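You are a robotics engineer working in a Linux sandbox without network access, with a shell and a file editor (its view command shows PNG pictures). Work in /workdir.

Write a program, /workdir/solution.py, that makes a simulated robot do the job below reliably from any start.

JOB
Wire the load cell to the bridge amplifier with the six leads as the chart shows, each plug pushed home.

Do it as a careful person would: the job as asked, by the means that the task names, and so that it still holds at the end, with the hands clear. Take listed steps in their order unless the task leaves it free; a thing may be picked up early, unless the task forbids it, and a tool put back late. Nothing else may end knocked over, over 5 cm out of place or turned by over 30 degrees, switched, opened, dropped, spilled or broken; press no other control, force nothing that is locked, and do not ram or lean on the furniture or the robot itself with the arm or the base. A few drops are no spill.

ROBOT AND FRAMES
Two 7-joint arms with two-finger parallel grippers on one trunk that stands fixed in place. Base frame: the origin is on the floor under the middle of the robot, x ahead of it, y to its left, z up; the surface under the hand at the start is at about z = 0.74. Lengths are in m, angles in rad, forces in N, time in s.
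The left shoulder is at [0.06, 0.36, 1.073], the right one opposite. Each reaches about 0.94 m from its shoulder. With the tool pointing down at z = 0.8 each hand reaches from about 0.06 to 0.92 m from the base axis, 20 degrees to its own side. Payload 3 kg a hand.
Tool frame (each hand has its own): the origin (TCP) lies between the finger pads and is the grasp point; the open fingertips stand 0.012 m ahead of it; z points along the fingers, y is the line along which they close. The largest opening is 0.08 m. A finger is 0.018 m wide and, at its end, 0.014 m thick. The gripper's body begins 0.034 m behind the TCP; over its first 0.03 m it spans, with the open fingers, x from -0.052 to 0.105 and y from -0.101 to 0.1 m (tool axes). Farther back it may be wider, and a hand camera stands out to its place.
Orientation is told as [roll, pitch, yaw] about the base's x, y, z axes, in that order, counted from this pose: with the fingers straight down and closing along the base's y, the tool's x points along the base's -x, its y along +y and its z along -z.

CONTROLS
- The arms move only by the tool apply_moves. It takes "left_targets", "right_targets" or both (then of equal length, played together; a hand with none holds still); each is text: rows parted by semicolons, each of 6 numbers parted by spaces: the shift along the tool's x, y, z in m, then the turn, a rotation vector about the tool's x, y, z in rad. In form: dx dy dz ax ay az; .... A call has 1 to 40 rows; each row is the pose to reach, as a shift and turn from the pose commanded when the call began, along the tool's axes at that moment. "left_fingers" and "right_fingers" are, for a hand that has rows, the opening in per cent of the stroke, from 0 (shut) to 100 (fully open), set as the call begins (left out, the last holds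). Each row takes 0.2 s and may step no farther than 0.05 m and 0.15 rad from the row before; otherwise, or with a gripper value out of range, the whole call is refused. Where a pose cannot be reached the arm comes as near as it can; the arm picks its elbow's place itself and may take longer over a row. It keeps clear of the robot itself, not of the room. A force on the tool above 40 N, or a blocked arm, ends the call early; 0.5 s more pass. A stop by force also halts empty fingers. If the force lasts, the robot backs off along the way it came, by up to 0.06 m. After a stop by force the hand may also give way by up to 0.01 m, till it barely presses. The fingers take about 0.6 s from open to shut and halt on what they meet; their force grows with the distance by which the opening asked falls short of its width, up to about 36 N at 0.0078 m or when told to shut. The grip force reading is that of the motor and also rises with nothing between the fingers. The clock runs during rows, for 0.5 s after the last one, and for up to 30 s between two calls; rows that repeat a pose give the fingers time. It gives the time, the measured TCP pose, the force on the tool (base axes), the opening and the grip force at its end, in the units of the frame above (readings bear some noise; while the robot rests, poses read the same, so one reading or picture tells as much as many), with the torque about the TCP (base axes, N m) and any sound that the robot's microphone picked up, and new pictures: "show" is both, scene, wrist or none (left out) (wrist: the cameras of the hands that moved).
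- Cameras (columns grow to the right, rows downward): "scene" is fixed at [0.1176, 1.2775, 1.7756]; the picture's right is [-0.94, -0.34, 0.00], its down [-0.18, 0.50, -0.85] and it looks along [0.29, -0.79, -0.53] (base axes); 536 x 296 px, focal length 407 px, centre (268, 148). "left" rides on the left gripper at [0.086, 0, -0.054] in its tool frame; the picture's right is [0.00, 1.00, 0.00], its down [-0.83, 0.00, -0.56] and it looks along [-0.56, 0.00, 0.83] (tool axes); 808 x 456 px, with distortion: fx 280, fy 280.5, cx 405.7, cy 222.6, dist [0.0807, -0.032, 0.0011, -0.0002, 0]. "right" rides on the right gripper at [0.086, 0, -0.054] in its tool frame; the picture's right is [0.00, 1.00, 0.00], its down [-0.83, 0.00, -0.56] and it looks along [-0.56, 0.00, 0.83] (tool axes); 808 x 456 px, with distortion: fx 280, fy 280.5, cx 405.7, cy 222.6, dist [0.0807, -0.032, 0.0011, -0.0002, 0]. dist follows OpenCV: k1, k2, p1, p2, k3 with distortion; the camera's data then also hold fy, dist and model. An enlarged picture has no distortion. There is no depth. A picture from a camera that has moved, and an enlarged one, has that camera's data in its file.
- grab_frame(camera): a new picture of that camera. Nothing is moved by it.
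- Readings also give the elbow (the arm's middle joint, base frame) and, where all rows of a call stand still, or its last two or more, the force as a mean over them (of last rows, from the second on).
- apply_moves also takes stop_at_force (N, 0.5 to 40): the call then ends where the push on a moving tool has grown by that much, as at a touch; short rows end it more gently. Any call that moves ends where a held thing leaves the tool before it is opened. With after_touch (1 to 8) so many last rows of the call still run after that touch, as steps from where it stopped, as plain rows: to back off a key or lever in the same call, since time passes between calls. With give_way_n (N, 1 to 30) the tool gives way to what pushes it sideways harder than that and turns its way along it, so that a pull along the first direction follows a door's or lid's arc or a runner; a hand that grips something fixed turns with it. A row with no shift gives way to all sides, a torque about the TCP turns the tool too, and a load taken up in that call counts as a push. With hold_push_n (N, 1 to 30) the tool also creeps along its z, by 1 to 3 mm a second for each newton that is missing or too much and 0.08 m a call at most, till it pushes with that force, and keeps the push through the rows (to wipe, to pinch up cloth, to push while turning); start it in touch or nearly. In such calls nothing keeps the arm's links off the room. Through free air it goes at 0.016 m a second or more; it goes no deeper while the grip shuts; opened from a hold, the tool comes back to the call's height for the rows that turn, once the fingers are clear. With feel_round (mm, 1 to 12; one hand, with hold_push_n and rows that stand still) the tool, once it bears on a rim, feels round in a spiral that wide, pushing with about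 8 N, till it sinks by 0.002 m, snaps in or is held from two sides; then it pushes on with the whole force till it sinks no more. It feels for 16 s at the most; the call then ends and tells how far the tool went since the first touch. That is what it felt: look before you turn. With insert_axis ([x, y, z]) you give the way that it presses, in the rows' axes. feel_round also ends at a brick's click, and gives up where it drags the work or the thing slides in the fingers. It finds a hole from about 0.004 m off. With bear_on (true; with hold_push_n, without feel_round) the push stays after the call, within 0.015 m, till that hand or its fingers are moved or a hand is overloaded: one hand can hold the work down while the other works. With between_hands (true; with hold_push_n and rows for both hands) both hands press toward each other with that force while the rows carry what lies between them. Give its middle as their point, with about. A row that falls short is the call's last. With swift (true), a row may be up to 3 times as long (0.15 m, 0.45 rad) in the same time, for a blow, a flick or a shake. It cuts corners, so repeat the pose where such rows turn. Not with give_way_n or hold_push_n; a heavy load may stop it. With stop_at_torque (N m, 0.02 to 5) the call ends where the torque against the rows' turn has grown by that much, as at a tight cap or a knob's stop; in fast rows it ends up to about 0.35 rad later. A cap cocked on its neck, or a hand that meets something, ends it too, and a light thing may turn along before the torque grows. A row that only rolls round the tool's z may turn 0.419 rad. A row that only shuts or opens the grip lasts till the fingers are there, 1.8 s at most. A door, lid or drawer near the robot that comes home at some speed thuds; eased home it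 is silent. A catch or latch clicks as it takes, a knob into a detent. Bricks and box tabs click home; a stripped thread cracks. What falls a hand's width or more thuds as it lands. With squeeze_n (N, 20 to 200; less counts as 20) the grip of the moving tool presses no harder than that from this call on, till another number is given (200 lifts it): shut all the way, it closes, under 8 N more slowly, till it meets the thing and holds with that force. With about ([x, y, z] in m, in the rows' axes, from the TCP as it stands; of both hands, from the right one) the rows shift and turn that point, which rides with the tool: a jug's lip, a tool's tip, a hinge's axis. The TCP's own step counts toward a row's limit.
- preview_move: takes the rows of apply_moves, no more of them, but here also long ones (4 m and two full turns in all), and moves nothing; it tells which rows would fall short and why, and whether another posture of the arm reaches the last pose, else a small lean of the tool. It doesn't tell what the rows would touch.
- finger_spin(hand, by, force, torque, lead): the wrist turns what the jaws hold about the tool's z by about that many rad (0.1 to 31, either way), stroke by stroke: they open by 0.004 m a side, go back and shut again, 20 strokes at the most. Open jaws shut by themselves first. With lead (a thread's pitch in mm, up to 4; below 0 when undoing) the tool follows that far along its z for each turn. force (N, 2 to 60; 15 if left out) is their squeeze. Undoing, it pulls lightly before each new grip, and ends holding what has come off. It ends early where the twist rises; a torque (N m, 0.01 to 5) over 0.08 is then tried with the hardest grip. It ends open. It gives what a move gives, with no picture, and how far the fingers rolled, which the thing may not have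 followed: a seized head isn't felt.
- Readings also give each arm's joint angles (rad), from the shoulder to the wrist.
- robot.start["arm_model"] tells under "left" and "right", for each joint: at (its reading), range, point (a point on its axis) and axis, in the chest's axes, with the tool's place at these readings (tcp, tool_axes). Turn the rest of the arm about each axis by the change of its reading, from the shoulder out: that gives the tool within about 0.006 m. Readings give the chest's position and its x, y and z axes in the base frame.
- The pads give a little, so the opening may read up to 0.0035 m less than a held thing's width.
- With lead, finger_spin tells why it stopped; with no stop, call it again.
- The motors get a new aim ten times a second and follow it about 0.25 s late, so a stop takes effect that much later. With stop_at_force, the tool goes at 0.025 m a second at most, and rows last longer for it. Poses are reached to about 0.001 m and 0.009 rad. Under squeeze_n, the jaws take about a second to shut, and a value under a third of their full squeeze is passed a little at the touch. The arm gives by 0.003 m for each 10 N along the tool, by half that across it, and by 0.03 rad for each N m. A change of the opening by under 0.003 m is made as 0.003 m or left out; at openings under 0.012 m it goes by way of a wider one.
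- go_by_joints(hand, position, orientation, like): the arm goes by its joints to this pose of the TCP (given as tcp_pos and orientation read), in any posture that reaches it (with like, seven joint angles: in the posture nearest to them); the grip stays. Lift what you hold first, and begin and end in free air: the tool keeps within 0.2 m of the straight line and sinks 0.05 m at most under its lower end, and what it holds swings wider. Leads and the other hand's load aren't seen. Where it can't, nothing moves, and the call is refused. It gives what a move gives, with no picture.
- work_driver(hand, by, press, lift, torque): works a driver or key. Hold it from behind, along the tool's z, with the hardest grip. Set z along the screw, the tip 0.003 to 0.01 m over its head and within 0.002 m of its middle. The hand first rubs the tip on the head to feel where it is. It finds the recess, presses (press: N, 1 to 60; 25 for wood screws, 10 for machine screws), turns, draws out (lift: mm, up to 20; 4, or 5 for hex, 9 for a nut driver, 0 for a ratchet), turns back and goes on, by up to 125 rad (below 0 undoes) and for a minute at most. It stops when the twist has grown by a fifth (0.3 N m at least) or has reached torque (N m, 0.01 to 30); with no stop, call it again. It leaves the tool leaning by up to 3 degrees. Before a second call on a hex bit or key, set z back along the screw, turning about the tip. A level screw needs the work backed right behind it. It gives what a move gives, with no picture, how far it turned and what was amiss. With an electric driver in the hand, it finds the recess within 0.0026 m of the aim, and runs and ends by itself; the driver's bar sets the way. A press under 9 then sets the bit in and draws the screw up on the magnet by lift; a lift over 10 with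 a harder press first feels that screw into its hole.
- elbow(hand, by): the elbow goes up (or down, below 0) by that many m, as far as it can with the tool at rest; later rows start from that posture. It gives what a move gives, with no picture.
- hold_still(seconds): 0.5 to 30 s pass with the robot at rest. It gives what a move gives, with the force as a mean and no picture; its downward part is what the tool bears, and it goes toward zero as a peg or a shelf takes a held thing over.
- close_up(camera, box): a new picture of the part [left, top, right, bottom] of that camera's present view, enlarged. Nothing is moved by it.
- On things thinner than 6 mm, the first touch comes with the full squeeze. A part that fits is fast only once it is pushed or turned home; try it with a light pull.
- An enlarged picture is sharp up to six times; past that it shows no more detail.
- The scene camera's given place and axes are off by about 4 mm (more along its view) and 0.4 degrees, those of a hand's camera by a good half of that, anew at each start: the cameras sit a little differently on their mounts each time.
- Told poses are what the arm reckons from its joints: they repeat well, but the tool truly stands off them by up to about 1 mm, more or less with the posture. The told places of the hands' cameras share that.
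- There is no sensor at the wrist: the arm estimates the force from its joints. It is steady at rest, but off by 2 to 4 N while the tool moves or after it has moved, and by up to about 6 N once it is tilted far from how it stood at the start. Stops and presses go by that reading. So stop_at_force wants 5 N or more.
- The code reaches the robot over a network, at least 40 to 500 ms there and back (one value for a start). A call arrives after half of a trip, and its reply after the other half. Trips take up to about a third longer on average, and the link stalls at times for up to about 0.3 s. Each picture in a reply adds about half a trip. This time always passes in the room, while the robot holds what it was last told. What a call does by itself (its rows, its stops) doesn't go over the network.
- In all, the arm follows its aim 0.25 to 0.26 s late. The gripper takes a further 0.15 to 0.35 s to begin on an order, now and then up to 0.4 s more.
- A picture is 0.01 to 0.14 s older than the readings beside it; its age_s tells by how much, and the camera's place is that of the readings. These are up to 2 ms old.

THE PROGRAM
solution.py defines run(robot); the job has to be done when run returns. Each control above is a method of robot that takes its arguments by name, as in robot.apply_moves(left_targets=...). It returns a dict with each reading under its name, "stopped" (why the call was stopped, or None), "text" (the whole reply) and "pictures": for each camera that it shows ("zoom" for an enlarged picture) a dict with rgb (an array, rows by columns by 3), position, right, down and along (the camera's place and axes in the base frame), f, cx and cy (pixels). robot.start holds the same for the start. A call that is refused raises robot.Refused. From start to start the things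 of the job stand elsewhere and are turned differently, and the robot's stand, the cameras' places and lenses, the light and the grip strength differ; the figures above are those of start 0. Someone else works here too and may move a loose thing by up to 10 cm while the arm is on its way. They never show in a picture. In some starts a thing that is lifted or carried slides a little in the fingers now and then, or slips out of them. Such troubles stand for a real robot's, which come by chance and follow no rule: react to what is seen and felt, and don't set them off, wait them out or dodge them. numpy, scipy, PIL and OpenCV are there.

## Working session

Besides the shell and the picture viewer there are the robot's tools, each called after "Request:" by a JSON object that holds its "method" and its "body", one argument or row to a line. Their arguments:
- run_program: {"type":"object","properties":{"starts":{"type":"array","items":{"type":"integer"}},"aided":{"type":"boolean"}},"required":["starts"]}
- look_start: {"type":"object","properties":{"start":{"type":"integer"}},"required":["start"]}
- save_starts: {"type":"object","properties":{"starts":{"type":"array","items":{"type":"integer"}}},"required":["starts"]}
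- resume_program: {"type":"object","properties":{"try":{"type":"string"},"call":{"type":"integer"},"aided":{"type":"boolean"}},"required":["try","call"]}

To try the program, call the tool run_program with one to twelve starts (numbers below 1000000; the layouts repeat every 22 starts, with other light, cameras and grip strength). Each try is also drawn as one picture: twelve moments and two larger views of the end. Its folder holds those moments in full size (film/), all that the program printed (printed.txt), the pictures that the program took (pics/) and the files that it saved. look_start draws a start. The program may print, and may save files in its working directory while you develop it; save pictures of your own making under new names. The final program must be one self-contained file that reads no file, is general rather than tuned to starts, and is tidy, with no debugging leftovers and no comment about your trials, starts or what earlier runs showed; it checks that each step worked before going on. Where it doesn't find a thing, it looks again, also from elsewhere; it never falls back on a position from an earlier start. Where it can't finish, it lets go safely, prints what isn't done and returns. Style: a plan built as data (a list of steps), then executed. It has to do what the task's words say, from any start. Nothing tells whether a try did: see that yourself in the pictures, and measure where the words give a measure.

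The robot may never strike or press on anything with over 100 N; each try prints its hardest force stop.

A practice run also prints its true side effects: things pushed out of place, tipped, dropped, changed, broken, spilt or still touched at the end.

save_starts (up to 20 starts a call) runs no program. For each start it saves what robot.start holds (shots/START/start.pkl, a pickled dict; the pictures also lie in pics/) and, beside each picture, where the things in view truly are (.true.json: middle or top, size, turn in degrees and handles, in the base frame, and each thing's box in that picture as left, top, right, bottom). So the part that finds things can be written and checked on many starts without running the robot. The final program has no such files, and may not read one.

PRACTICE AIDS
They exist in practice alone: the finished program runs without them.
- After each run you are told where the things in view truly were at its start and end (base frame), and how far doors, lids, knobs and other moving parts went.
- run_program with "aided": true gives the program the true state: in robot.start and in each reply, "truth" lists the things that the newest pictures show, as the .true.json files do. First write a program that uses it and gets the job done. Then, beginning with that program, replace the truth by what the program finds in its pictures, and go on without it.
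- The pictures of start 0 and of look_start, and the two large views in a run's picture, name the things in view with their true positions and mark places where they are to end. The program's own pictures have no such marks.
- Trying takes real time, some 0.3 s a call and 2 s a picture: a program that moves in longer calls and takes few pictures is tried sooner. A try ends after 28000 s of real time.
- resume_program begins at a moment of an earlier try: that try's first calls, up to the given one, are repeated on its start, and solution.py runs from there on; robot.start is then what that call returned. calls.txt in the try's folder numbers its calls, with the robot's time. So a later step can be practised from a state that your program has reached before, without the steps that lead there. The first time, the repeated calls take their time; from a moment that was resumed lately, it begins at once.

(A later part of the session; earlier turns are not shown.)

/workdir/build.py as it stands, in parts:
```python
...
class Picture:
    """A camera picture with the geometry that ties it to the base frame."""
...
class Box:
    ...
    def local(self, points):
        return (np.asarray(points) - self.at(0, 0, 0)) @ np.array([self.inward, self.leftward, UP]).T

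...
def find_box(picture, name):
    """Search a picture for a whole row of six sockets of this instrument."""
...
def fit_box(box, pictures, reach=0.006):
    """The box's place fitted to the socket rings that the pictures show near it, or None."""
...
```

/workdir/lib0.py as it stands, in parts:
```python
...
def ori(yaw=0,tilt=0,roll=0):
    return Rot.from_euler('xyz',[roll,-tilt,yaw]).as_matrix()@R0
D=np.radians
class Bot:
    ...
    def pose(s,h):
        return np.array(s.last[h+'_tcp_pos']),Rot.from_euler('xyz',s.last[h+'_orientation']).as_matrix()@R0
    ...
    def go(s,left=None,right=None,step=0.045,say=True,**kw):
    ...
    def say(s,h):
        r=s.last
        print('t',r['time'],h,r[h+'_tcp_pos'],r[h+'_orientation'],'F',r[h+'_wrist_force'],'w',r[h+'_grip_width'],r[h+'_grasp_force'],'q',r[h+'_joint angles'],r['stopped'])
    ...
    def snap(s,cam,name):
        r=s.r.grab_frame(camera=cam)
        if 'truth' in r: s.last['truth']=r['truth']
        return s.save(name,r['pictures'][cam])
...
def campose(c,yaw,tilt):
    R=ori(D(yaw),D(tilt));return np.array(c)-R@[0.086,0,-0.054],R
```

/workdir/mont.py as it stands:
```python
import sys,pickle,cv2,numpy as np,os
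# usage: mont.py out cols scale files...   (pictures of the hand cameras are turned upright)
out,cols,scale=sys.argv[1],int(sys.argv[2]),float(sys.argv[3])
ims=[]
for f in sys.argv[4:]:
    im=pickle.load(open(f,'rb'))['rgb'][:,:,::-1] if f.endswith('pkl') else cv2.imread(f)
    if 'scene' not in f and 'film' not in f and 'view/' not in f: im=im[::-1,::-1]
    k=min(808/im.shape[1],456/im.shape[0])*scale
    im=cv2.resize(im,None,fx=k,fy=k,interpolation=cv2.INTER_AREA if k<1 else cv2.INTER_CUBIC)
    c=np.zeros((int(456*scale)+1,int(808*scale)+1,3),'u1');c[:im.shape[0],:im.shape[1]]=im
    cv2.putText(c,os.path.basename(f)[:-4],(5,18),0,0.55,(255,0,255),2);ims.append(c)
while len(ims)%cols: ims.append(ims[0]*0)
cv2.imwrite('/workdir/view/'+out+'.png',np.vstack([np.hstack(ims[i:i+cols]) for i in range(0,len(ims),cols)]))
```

View /workdir/view/a.png

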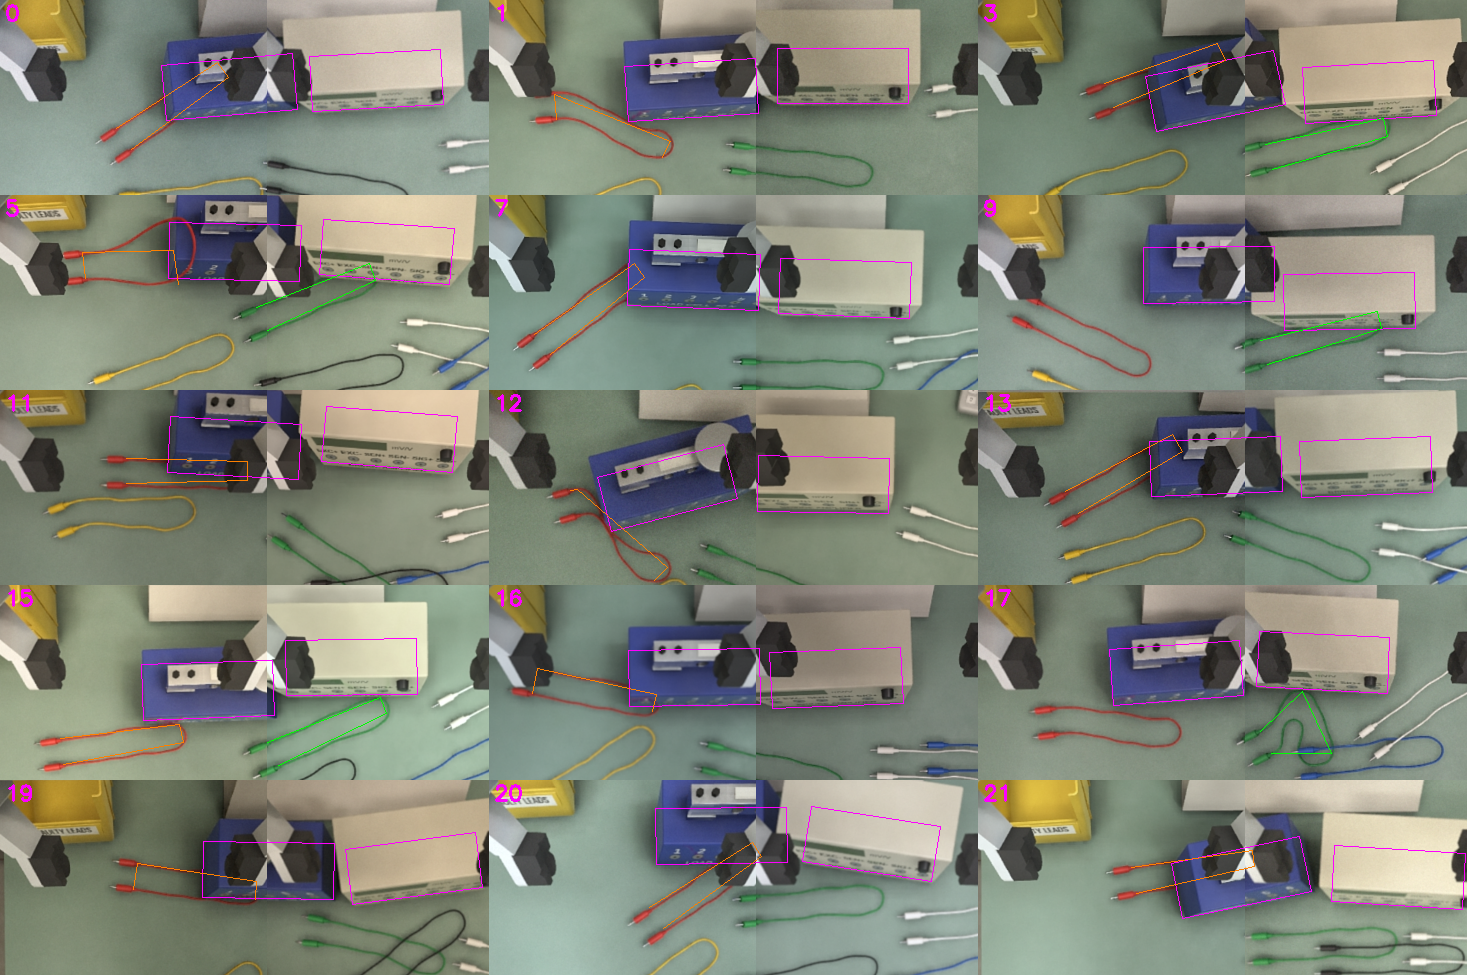

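```bash
cd /workdir
cat > t_pull.py <<'E'
def look(b,name):
    p=Picture(b.snap('right',name));x=find_box(p,'cell')
    return x and (fit_box(x,[p]) or x)
def run(robot):
    b=Bot(robot)
    T=robot.start['truth']
    pl=sorted([np.array(t['centre']) for t in T if t['name']=='red plug'],key=lambda c:c[0])
    ld=[t for t in T if t['name']=='red lead'][0]
    c=(pl[0]+pl[1])/2; e=(np.array(ld['corners'][0])+np.array(ld['corners'][-1]))/2
    d=c-e;d[2]=0;d/=np.linalg.norm(d)
    yaw=np.arctan2(d[1],d[0])-np.pi
    R=ori(yaw,0); g=c-d*0.002; g[2]=0.7535
    b.go(left=(g+[0,0,0.14],R),right=campose([0.54,c[1]-0.27,0.90],10,25),left_fingers=90,say=False)
    b0=look(b,'d0')
    r=b.go(left=(g,R),step=0.02,say=False)
    r=b.go(left=(None,None),left_fingers=0,say=False);f0=np.array(r['left_wrist_force'])
    print('w',r['left_grip_width'],f0)
    FREE=next(s for s in np.arange(0,0.3,0.002) if min(b0.local(g-d*s)[0]+0.02,0.118-abs(b0.local(g-d*s)[1]))>0)
    anchor=g-d*FREE
    out=[];R=ori(yaw,D(-20))
    for i in range(0,16):
        Ln=FREE+0.02*i
        h=max(0.09,Ln*np.cos(D(ELEV)));h=min(h,Ln*0.97)
        r=b.go(left=(anchor+d*h+UP*np.sqrt(Ln**2-h*h),R if i else ori(yaw,0)),step=0.006,say=False)
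        f=np.linalg.norm(r['left_wrist_force']-f0);out.append('%.0f'%f+('!' if r['stopped'] else '')+''.join(l for l in r['text'].split('\n') if l.startswith('heard')))
        if i==3: b.snap('right','d1')
        if i>3 and f<4.5: break
    b1=look(b,'d2')
    print(round(FREE,3),' '.join(out),'w',r['left_grip_width'],'moved',b1 and ((b1.middle-b0.middle).round(3),round(np.degrees(b1.yaw-b0.yaw),1)))
E
(cat src/*.py lib0.py t_pull.py; echo "ELEV=70") > solution.py
```

```text
(no output)
```

Request:
{"method": "run_program", "body": {
  "starts": [0,21,11,13],
  "aided": true
}}

```text
start 0: the program ran to its end; ended at 30 s after 17 calls; force stops 0; side effects: lc cell tipped; lc red lead a is still touched; lc red lead b is still touched; picture: runs/011_start0/film.png
truly, at the start (base frame, m): red lead middle [0.766, 0.161, 0.742]; red plug middle [0.667, 0.263, 0.746], turned 41.0 degrees; red plug middle [0.705, 0.289, 0.746], turned -150.0 degrees; blue lead middle [0.507, -0.464, 0.742]; blue plug middle [0.511, -0.322, 0.746], turned 7.0 degrees; blue plug middle [0.557, -0.331, 0.746], turned 165.0 degrees; green lead middle [0.547, -0.172, 0.743]; green plug middle [0.506, -0.036, 0.746], turned 9.0 degrees; green plug middle [0.551, -0.032, 0.746], turned 8.0 degrees; white lead middle [0.683, -0.475, 0.742]; white plug middle [0.645, -0.338, 0.746], turned -178.0 degrees; white plug middle [0.691, -0.333, 0.746], turned -180.0 degrees; yellow lead middle [0.593, 0.114, 0.742]; yellow plug middle [0.553, 0.25, 0.746], turned 169.0 degrees; yellow plug middle [0.598, 0.256, 0.746], turned 15.0 degrees; black lead middle [0.607, -0.149, 0.742]
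truly, at the end (base frame, m): red lead middle [0.725, 0.239, 0.92]; red plug middle [0.682, 0.272, 1.034], turned 134.0 degrees; red plug middle [0.691, 0.279, 1.034], turned 114.0 degrees; blue lead middle [0.507, -0.464, 0.742]; blue plug middle [0.511, -0.322, 0.746], turned 7.0 degrees; blue plug middle [0.557, -0.331, 0.746], turned 165.0 degrees; green lead middle [0.547, -0.172, 0.743]; green plug middle [0.506, -0.036, 0.746], turned 9.0 degrees; green plug middle [0.551, -0.032, 0.746], turned 8.0 degrees; white lead middle [0.683, -0.475, 0.742]; white plug middle [0.645, -0.338, 0.746], turned -178.0 degrees; white plug middle [0.691, -0.333, 0.746], turned -180.0 degrees; yellow lead middle [0.593, 0.114, 0.742]; yellow plug middle [0.553, 0.25, 0.746], turned 169.0 degrees; yellow plug middle [0.598, 0.256, 0.746], turned 15.0 degrees; black lead middle [0.607, -0.149, 0.742]
w 0.0225 [ 1.6 -1.  -1.4]
0.112 7 15 14 13 14 12 14 21 17 6 1 w 0.0225 moved None

start 21: the program ran to its end; ended at 35 s after 22 calls; force stops 0; side effects: lc cell tipped; lc red lead a is still touched; lc red lead b is still touched; picture: runs/011_start21/film.png
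truly, at the start (base frame, m): red lead middle [0.79, 0.085, 0.742]; red plug middle [0.742, 0.218, 0.746], turned 16.0 degrees; red plug middle [0.788, 0.226, 0.746], turned -176.0 degrees; blue lead middle [0.552, -0.339, 0.742]; blue plug middle [0.505, -0.206, 0.746], turned 29.0 degrees; blue plug middle [0.551, -0.197, 0.746], turned -173.0 degrees; green lead middle [0.657, -0.162, 0.742]; green plug middle [0.626, -0.023, 0.746], turned 177.0 degrees; green plug middle [0.672, -0.02, 0.746], turned 174.0 degrees; white lead middle [0.645, -0.443, 0.743]; white plug middle [0.626, -0.303, 0.746], turned -172.0 degrees; white plug middle [0.672, -0.304, 0.746], turned 167.0 degrees; yellow lead middle [0.468, 0.131, 0.742]; yellow plug middle [0.506, 0.268, 0.746], turned 143.0 degrees; yellow plug middle [0.548, 0.248, 0.746], turned -19.0 degrees; black lead middle [0.63, -0.283, 0.743]
truly, at the end (base frame, m): red lead middle [0.763, 0.224, 0.98]; red plug middle [0.752, 0.261, 1.117], turned 110.0 degrees; red plug middle [0.764, 0.264, 1.119], turned 90.0 degrees; blue lead middle [0.552, -0.339, 0.742]; blue plug middle [0.505, -0.206, 0.746], turned 29.0 degrees; blue plug middle [0.551, -0.197, 0.746], turned -173.0 degrees; green lead middle [0.657, -0.162, 0.742]; green plug middle [0.626, -0.023, 0.746], turned 177.0 degrees; green plug middle [0.672, -0.02, 0.746], turned 174.0 degrees; white lead middle [0.645, -0.443, 0.743]; white plug middle [0.626, -0.303, 0.746], turned -172.0 degrees; white plug middle [0.672, -0.304, 0.746], turned 167.0 degrees; yellow lead middle [0.468, 0.131, 0.742]; yellow plug middle [0.506, 0.268, 0.746], turned 143.0 degrees; yellow plug middle [0.548, 0.248, 0.746], turned -19.0 degrees; black lead middle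 [0.63, -0.283, 0.743]
w 0.0224 [-0.2  0.3  1.1]
0.1 8 19 18 16 14 15 12 22 24 24 23 23 22 23 22 21 w 0.0224 moved None

start 11: the program ran to its end; ended at 40 s after 22 calls; force stops 0; side effects: lc cell tipped; lc red lead a is still touched; lc red lead b is still touched; picture: runs/011_start11/film.png
truly, at the start (base frame, m): red lead middle [0.803, 0.136, 0.742]; red plug middle [0.781, 0.276, 0.746], turned 152.0 degrees; red plug middle [0.828, 0.276, 0.746], turned 177.0 degrees; blue lead middle [0.608, -0.385, 0.742]; blue plug middle [0.56, -0.251, 0.746], turned 46.0 degrees; blue plug middle [0.605, -0.243, 0.746], turned -172.0 degrees; green lead middle [0.615, -0.146, 0.742]; green plug middle [0.674, -0.017, 0.746], turned 142.0 degrees; green plug middle [0.713, -0.043, 0.746], turned 139.0 degrees; white lead middle [0.737, -0.466, 0.742]; white plug middle [0.681, -0.335, 0.746], turned -170.0 degrees; white plug middle [0.726, -0.324, 0.746], turned -172.0 degrees; yellow lead middle [0.734, 0.235, 0.742]; yellow plug middle [0.696, 0.363, 0.746], turned -166.0 degrees; yellow plug middle [0.739, 0.38, 0.746], turned 25.0 degrees; black lead middle [0.581, -0.227, 0.744]
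truly, at the end (base frame, m): red lead middle [0.805, 0.278, 0.975]; red plug middle [0.8, 0.319, 1.114], turned 98.0 degrees; red plug middle [0.811, 0.318, 1.111], turned 80.0 degrees; blue lead middle [0.608, -0.385, 0.742]; blue plug middle [0.56, -0.251, 0.746], turned 46.0 degrees; blue plug middle [0.605, -0.243, 0.746], turned -172.0 degrees; green lead middle [0.615, -0.146, 0.742]; green plug middle [0.674, -0.017, 0.746], turned 142.0 degrees; green plug middle [0.713, -0.043, 0.746], turned 139.0 degrees; white lead middle [0.737, -0.466, 0.742]; white plug middle [0.681, -0.335, 0.746], turned -170.0 degrees; white plug middle [0.726, -0.324, 0.746], turned -172.0 degrees; yellow lead middle [0.742, 0.234, 0.742]; yellow plug middle [0.696, 0.363, 0.746], turned -164.0 degrees; yellow plug middle [0.744, 0.372, 0.746], turned 46.0 degrees; black lead middle [0.581, -0.227, 0.744]
w 0.0223 [-2.1 -3.   5.1]
0.098 9 20 21 18 20 20 19 26 27 28 27 27 26 26 24 24 w 0.0223 moved None

start 13: the program ran to its end; ended at 27 s after 11 calls; force stops 0; side effects: none; picture: runs/011_start13/film.png
truly, at the start (base frame, m): red lead middle [0.804, 0.208, 0.742]; red plug middle [0.716, 0.32, 0.746], turned 38.0 degrees; red plug middle [0.757, 0.342, 0.746], turned 31.0 degrees; blue lead middle [0.693, -0.47, 0.742]; blue plug middle [0.611, -0.355, 0.746], turned 43.0 degrees; blue plug middle [0.652, -0.335, 0.746], turned -158.0 degrees; green lead middle [0.657, -0.124, 0.742]; green plug middle [0.683, 0.016, 0.746], turned 156.0 degrees; green plug middle [0.726, 0.0, 0.746], turned 154.0 degrees; white lead middle [0.663, -0.392, 0.745]; white plug middle [0.658, -0.253, 0.746], turned 127.0 degrees; white plug middle [0.704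, -0.258, 0.746], turned 171.0 degrees; yellow lead middle [0.674, 0.174, 0.742]; yellow plug middle [0.612, 0.302, 0.746], turned -176.0 degrees; yellow plug middle [0.656, 0.315, 0.746], turned 22.0 degrees; black lead middle [0.41, -0.163, 0.742]
truly, at the end (base frame, m): red lead middle [0.83, 0.239, 0.758]; red plug middle [0.921, 0.297, 0.746], turned 162.0 degrees; red plug middle [0.845, 0.397, 0.747], turned -166.0 degrees; blue lead middle [0.693, -0.47, 0.742]; blue plug middle [0.611, -0.355, 0.746], turned 43.0 degrees; blue plug middle [0.652, -0.335, 0.746], turned -158.0 degrees; green lead middle [0.657, -0.124, 0.742]; green plug middle [0.683, 0.016, 0.746], turned 156.0 degrees; green plug middle [0.726, 0.0, 0.746], turned 154.0 degrees; white lead middle [0.663, -0.392, 0.745]; white plug middle [0.658, -0.253, 0.746], turned 127.0 degrees; white plug middle [0.704, -0.258, 0.746], turned 171.0 degrees; yellow lead middle [0.674, 0.174, 0.742]; yellow plug middle [0.612, 0.302, 0.746], turned -176.0 degrees; yellow plug middle [0.656, 0.315, 0.746], turned 22.0 degrees; black lead middle [0.41, -0.163, 0.742]
w 0.0228 [ 0.2 -0.5  1.6]
0.184 8 16 13 20 3heard: thud, thud w 0.0 moved (array([-0.017, -0.004,  0.   ]), np.float64(10.6))
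```

```bash
cd /workdir; python3 mont.py a 3 0.5 $(for d in $(ls runs | tail -4); do ls runs/$d/d?.pkl; done)
```

```text
(no output)
```

View /workdir/view/a.png

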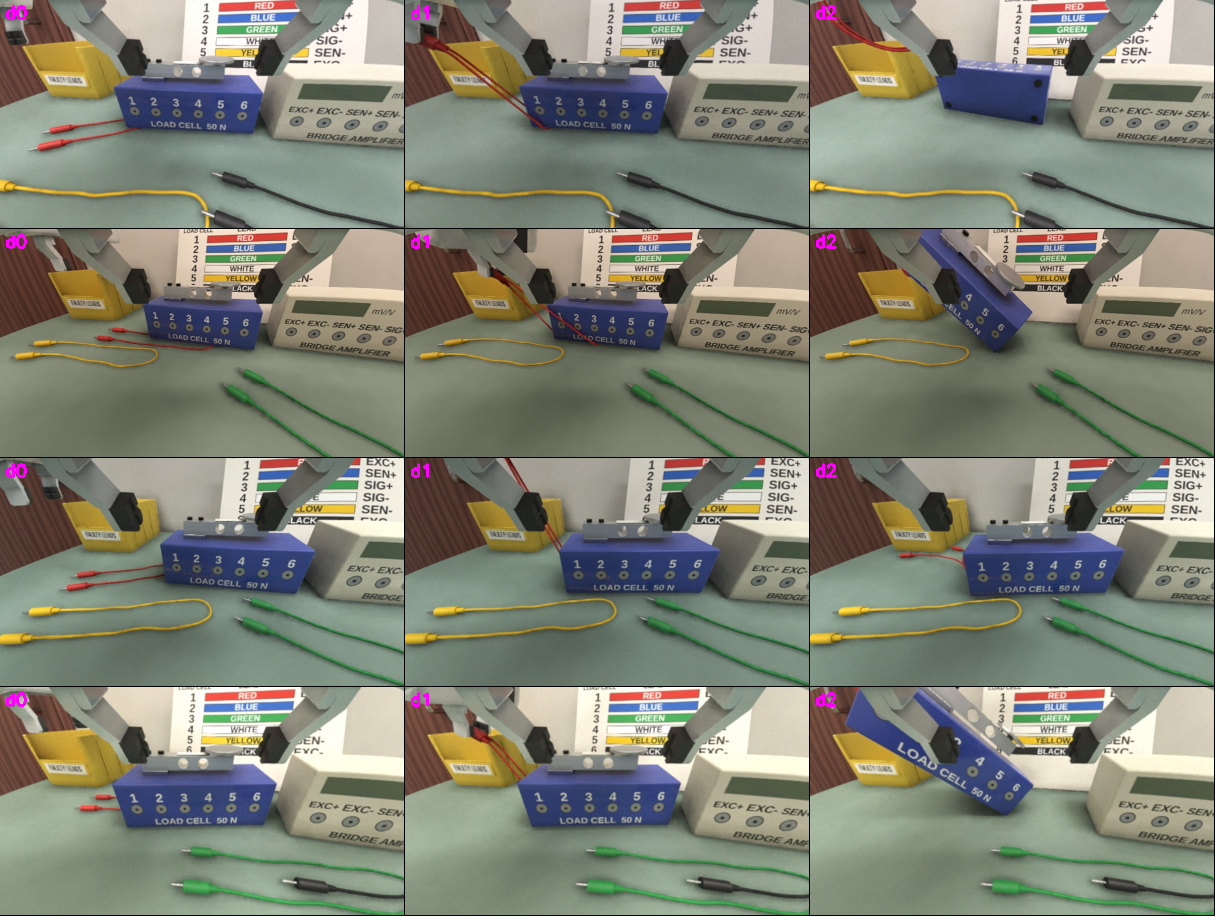

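```bash
cd /workdir
python3 - <<'E'
import json,numpy as np
for i in range(18):
    g=lambda k:{(t['name'],j):t['centre'] for c in ['left'] for j,t in enumerate(json.load(open(f'shots/{k}/pics/000_{c}.true.json'))['things'])}
    a,b=g(i),g(i+22)
    d=np.array([np.subtract(b[k],a[k]) for k in a if k in b]);print(i,np.median(d,0).round(3),np.abs(d).max(0).round(3),end=' | ')
E
cat > t_pull.py <<'E'
def look(b,name):
    p=Picture(b.snap('right',name));x=find_box(p,'cell')
    return x and (fit_box(x,[p]) or x)
def run(robot):
    b=Bot(robot)
    T=robot.start['truth']
    c=np.mean([np.array(t['centre']) for t in T if t['name']=='red plug'],0)
    b.go(left=([0.7,0.25,0.98],ori(D(-90),D(30))),right=campose([0.54,c[1]-0.27,0.88],10,25),left_fingers=65,say=False)
    b0=look(b,'d0')
    R=ori(b0.yaw-D(90),D(30));g=b0.at(0.05,0.074,0.103)
    b.go(left=(g+UP*0.05,R))
    b.go(left=(g,R),step=0.01,stop_at_force=8);print(g)
    r=b.go(left=(None,None),left_fingers=0)
    g,R=b.pose('left')
    piv=b0.at(0.05,-0.105,0)
    for i in range(1,6):
        Q=Rot.from_rotvec(b0.inward*D(2*i)).as_matrix()
        r=b.go(left=(piv+Q@(g-piv),Q@R),step=0.002)
    b.snap('right','d1')
    b.last=robot.hold_still(seconds=15);b.say('left')
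    b.snap('right','d2')
    b.go(left=(g,R),step=0.002)
    r=b.go(left=(None,None),left_fingers=65)
    b.go(left=(g+UP*0.05,R))
    b1=look(b,'d3')
    print('moved',b1 and ((b1.middle-b0.middle).round(3),round(np.degrees(b1.yaw-b0.yaw),1)))
E
(cat src/*.py lib0.py t_pull.py) > solution.py
```

```text
0 [0. 0. 0.] [0.    0.001 0.   ] | 1 [0. 0. 0.] [0. 0. 0.] | 2 [0. 0. 0.] [0.001 0.001 0.   ] | 3 [0. 0. 0.] [0.    0.001 0.   ] | 4 [0. 0. 0.] [0. 0. 0.] | 5 [0. 0. 0.] [0. 0. 0.] | 6 [0. 0. 0.] [0. 0. 0.] | 7 [0. 0. 0.] [0.001 0.001 0.   ] | 8 [0. 0. 0.] [0.001 0.001 0.   ] | 9 [0. 0. 0.] [0. 0. 0.] | 10 [0. 0. 0.] [0. 0. 0.] | 11 [0. 0. 0.] [0. 0. 0.] | 12 [0. 0. 0.] [0. 0. 0.] | 13 [0. 0. 0.] [0. 0. 0.] | 14 [0. 0. 0.] [0. 0. 0.] | 15 [0. 0. 0.] [0. 0. 0.] | 16 [0. 0. 0.] [0. 0. 0.] | 17 [0. 0. 0.] [0.001 0.001 0.   ] | 
```

Request:
{"method": "run_program", "body": {
  "starts": [11,21],
  "aided": true
}}

```text
start 11: the program ran to its end; ended at 41 s after 17 calls; force stops 0; side effects: none; picture: runs/012_start11/film.png
truly, at the start (base frame, m): red lead middle [0.803, 0.136, 0.742]; red plug middle [0.781, 0.276, 0.746], turned 152.0 degrees; red plug middle [0.828, 0.276, 0.746], turned 177.0 degrees; blue lead middle [0.608, -0.385, 0.742]; blue plug middle [0.56, -0.251, 0.746], turned 46.0 degrees; blue plug middle [0.605, -0.243, 0.746], turned -172.0 degrees; green lead middle [0.615, -0.146, 0.742]; green plug middle [0.674, -0.017, 0.746], turned 142.0 degrees; green plug middle [0.713, -0.043, 0.746], turned 139.0 degrees; white lead middle [0.737, -0.466, 0.742]; white plug middle [0.681, -0.335, 0.746], turned -170.0 degrees; white plug middle [0.726, -0.324, 0.746], turned -172.0 degrees; yellow lead middle [0.734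, 0.235, 0.742]; yellow plug middle [0.696, 0.363, 0.746], turned -166.0 degrees; yellow plug middle [0.739, 0.38, 0.746], turned 25.0 degrees; black lead middle [0.581, -0.227, 0.744]
truly, at the end (base frame, m): red lead middle [0.803, 0.136, 0.742]; red plug middle [0.781, 0.276, 0.746], turned 152.0 degrees; red plug middle [0.828, 0.276, 0.746], turned 177.0 degrees; blue lead middle [0.608, -0.385, 0.742]; blue plug middle [0.56, -0.251, 0.746], turned 46.0 degrees; blue plug middle [0.605, -0.243, 0.746], turned -172.0 degrees; green lead middle [0.615, -0.146, 0.742]; green plug middle [0.674, -0.017, 0.746], turned 142.0 degrees; green plug middle [0.713, -0.043, 0.746], turned 139.0 degrees; white lead middle [0.737, -0.466, 0.742]; white plug middle [0.681, -0.335, 0.746], turned -170.0 degrees; white plug middle [0.726, -0.324, 0.746], turned -172.0 degrees; yellow lead middle [0.734, 0.235, 0.742]; yellow plug middle [0.696, 0.363, 0.746], turned -166.0 degrees; yellow plug middle [0.739, 0.38, 0.746], turned 25.0 degrees; black lead middle [0.581, -0.227, 0.744]
t 6.1 left [0.8525, 0.1329, 0.8962] [0.004, -0.52, -1.623] F [1.0, -0.9, 0.2] w 0.052 0.2 q [0.113, 1.335, 0.209, 0.436, 0.323, 1.326, -1.536] None
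t 7.8 left [0.8525, 0.1317, 0.8776] [0.004, -0.522, -1.623] F [-0.2, -0.6, 0.4] w 0.052 0.1 q [0.084, 1.368, 0.34, 0.442, 0.194, 1.293, -1.525] None
[0.85686928 0.12969899 0.843     ]
t 9.4 left [0.8526, 0.1317, 0.8776] [0.004, -0.522, -1.623] F [-0.3, -0.7, 0.5] w 0.0 32.9 q [0.084, 1.368, 0.339, 0.442, 0.195, 1.293, -1.525] None
t 11.1 left [0.8509, 0.1276, 0.8832] [0.004, -0.488, -1.623] F [2.0, -0.7, 0.0] w 0.0 33.6 q [0.063, 1.3, 0.38, 0.56, 0.126, 1.244, -1.501] None
t 12.7 left [0.8502, 0.124, 0.8874] [0.004, -0.469, -1.621] F [0.6, -0.8, 0.8] w 0.0 33.3 q [0.079, 1.328, 0.398, 0.492, 0.084, 1.279, -1.475] None
t 14.4 left [0.8494, 0.1196, 0.8932] [0.009, -0.438, -1.625] F [1.1, -0.9, 0.1] w 0.0 32.8 q [0.112, 1.36, 0.38, 0.408, 0.063, 1.321, -1.454] None
t 16.0 left [0.8486, 0.1164, 0.8963] [0.007, -0.414, -1.618] F [0.0, -0.8, 1.2] w 0.0 33.2 q [0.113, 1.323, 0.367, 0.463, 0.054, 1.302, -1.435] None
t 17.6 left [0.8471, 0.1124, 0.9005] [0.011, -0.384, -1.622] F [0.1, -0.4, -0.5] w 0.0 33.7 q [0.124, 1.311, 0.365, 0.473, 0.028, 1.304, -1.417] None
t 33.8 left [0.847, 0.1123, 0.9002] [0.009, -0.386, -1.621] F [0.0, -0.5, -0.5] w 0.0 32.7 q [0.124, 1.311, 0.365, 0.471, 0.028, 1.304, -1.417] None
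t 38.1 left [0.8527, 0.1327, 0.8779] [0.003, -0.52, -1.621] F [0.5, 0.1, 1.2] w 0.0 33.3 q [0.042, 1.353, 0.461, 0.496, 0.073, 1.265, -1.504] None
t 39.5 left [0.8526, 0.1324, 0.8774] [0.003, -0.52, -1.621] F [0.6, 0.5, 0.9] w 0.0525 0.0 q [0.042, 1.353, 0.461, 0.496, 0.072, 1.265, -1.503] None
t 40.7 left [0.8525, 0.1317, 0.9279] [0.003, -0.518, -1.62] F [0.8, 0.3, 0.0] w 0.0525 0.1 q [0.049, 1.306, 0.468, 0.456, 0.066, 1.342, -1.468] None
moved (array([-0., -0.,  0.]), np.float64(0.0))

start 21: the program ran to its end; ended at 42 s after 17 calls; force stops 0; side effects: none; picture: runs/012_start21/film.png
truly, at the start (base frame, m): red lead middle [0.79, 0.085, 0.742]; red plug middle [0.742, 0.218, 0.746], turned 16.0 degrees; red plug middle [0.788, 0.226, 0.746], turned -176.0 degrees; blue lead middle [0.552, -0.339, 0.742]; blue plug middle [0.505, -0.206, 0.746], turned 29.0 degrees; blue plug middle [0.551, -0.197, 0.746], turned -173.0 degrees; green lead middle [0.657, -0.162, 0.742]; green plug middle [0.626, -0.023, 0.746], turned 177.0 degrees; green plug middle [0.672, -0.02, 0.746], turned 174.0 degrees; white lead middle [0.645, -0.443, 0.743]; white plug middle [0.626, -0.303, 0.746], turned -172.0 degrees; white plug middle [0.672, -0.304, 0.746], turned 167.0 degrees; yellow lead middle [0.468, 0.131, 0.742]; yellow plug middle [0.506, 0.268, 0.746], turned 143.0 degrees; yellow plug middle [0.548, 0.248, 0.746], turned -19.0 degrees; black lead middle [0.63, -0.283, 0.743]
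truly, at the end (base frame, m): red lead middle [0.79, 0.084, 0.742]; red plug middle [0.742, 0.218, 0.746], turned 25.0 degrees; red plug middle [0.788, 0.226, 0.746], turned -179.0 degrees; blue lead middle [0.552, -0.339, 0.742]; blue plug middle [0.505, -0.206, 0.746], turned 29.0 degrees; blue plug middle [0.551, -0.197, 0.746], turned -173.0 degrees; green lead middle [0.657, -0.162, 0.742]; green plug middle [0.626, -0.023, 0.746], turned 177.0 degrees; green plug middle [0.672, -0.02, 0.746], turned 174.0 degrees; white lead middle [0.645, -0.443, 0.743]; white plug middle [0.626, -0.303, 0.746], turned -172.0 degrees; white plug middle [0.672, -0.304, 0.746], turned 167.0 degrees; yellow lead middle [0.468, 0.131, 0.742]; yellow plug middle [0.506, 0.268, 0.746], turned 143.0 degrees; yellow plug middle [0.548, 0.248, 0.746], turned -19.0 degrees; black lead middle [0.63, -0.283, 0.743]
t 5.2 left [0.7591, 0.074, 0.8921] [0.0, -0.525, -1.361] F [-0.5, -0.2, 2.2] w 0.0521 0.1 q [0.182, 0.749, 0.183, 1.529, 0.543, 0.675, -1.456] None
t 7.7 left [0.759, 0.0746, 0.8432] [0.0, -0.525, -1.36] F [-1.1, 0.4, -0.2] w 0.0521 0.0 q [0.173, 0.84, 0.201, 1.508, 0.552, 0.614, -1.497] None
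[0.75858303 0.07358485 0.843     ]
t 9.4 left [0.759, 0.0742, 0.8432] [0.007, -0.52, -1.37] F [-0.1, 0.4, 0.2] w 0.0319 36.9 q [0.176, 0.84, 0.199, 1.51, 0.546, 0.611, -1.499] None
t 10.8 left [0.7592, 0.0734, 0.8436] [0.003, -0.485, -1.367] F [0.6, 5.8, -8.2] w 0.0319 37.4 q [0.204, 0.838, 0.169, 1.497, 0.513, 0.63, -1.454] None
t 13.3 left [0.7603, 0.0678, 0.8523] [0.004, -0.447, -1.362] F [-0.4, 5.7, -13.6] w 0.0259 36.9 q [0.241, 0.829, 0.134, 1.478, 0.471, 0.658, -1.389] None
t 15.1 left [0.7611, 0.0652, 0.8562] [-0.005, -0.408, -1.354] F [-0.1, 10.2, -20.2] w 0.0259 36.7 q [0.271, 0.829, 0.105, 1.452, 0.431, 0.693, -1.335] None
t 17.0 left [0.7625, 0.0581, 0.8661] [0.0, -0.375, -1.365] F [3.0, 10.0, -22.6] w 0.0259 37.1 q [0.323, 0.827, 0.051, 1.421, 0.422, 0.735, -1.304] None
t 18.5 left [0.7627, 0.0536, 0.8723] [0.014, -0.347, -1.374] F [4.0, 7.4, -22.6] w 0.0259 37.1 q [0.347, 0.82, 0.031, 1.412, 0.391, 0.744, -1.272] None
t 34.2 left [0.7626, 0.0533, 0.8725] [0.014, -0.347, -1.372] F [4.1, 7.3, -22.6] w 0.0259 36.9 q [0.347, 0.82, 0.031, 1.412, 0.389, 0.745, -1.271] None
t 38.8 left [0.7603, 0.068, 0.8533] [0.012, -0.526, -1.377] F [-0.5, 3.9, -12.4] w 0.0259 37.5 q [0.197, 0.826, 0.183, 1.504, 0.564, 0.621, -1.499] None
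t 40.8 left [0.7605, 0.0678, 0.8537] [0.012, -0.527, -1.375] F [-2.8, 2.2, 0.7] w 0.0518 0.0 q [0.195, 0.827, 0.183, 1.501, 0.562, 0.623, -1.497] None
t 42.3 left [0.7592, 0.0746, 0.8963] [0.012, -0.529, -1.388] F [-0.4, 0.1, 1.3] w 0.0518 0.0 q [0.18, 0.744, 0.183, 1.531, 0.546, 0.682, -1.482] None
moved (array([-0.001, -0.   ,  0.   ]), np.float64(-0.3))
```

```bash
cd /workdir; python3 mont.py a 4 0.5 $(for d in $(ls runs | tail -2); do ls runs/$d/d?.pkl; done)
```

```text
(no output)
```

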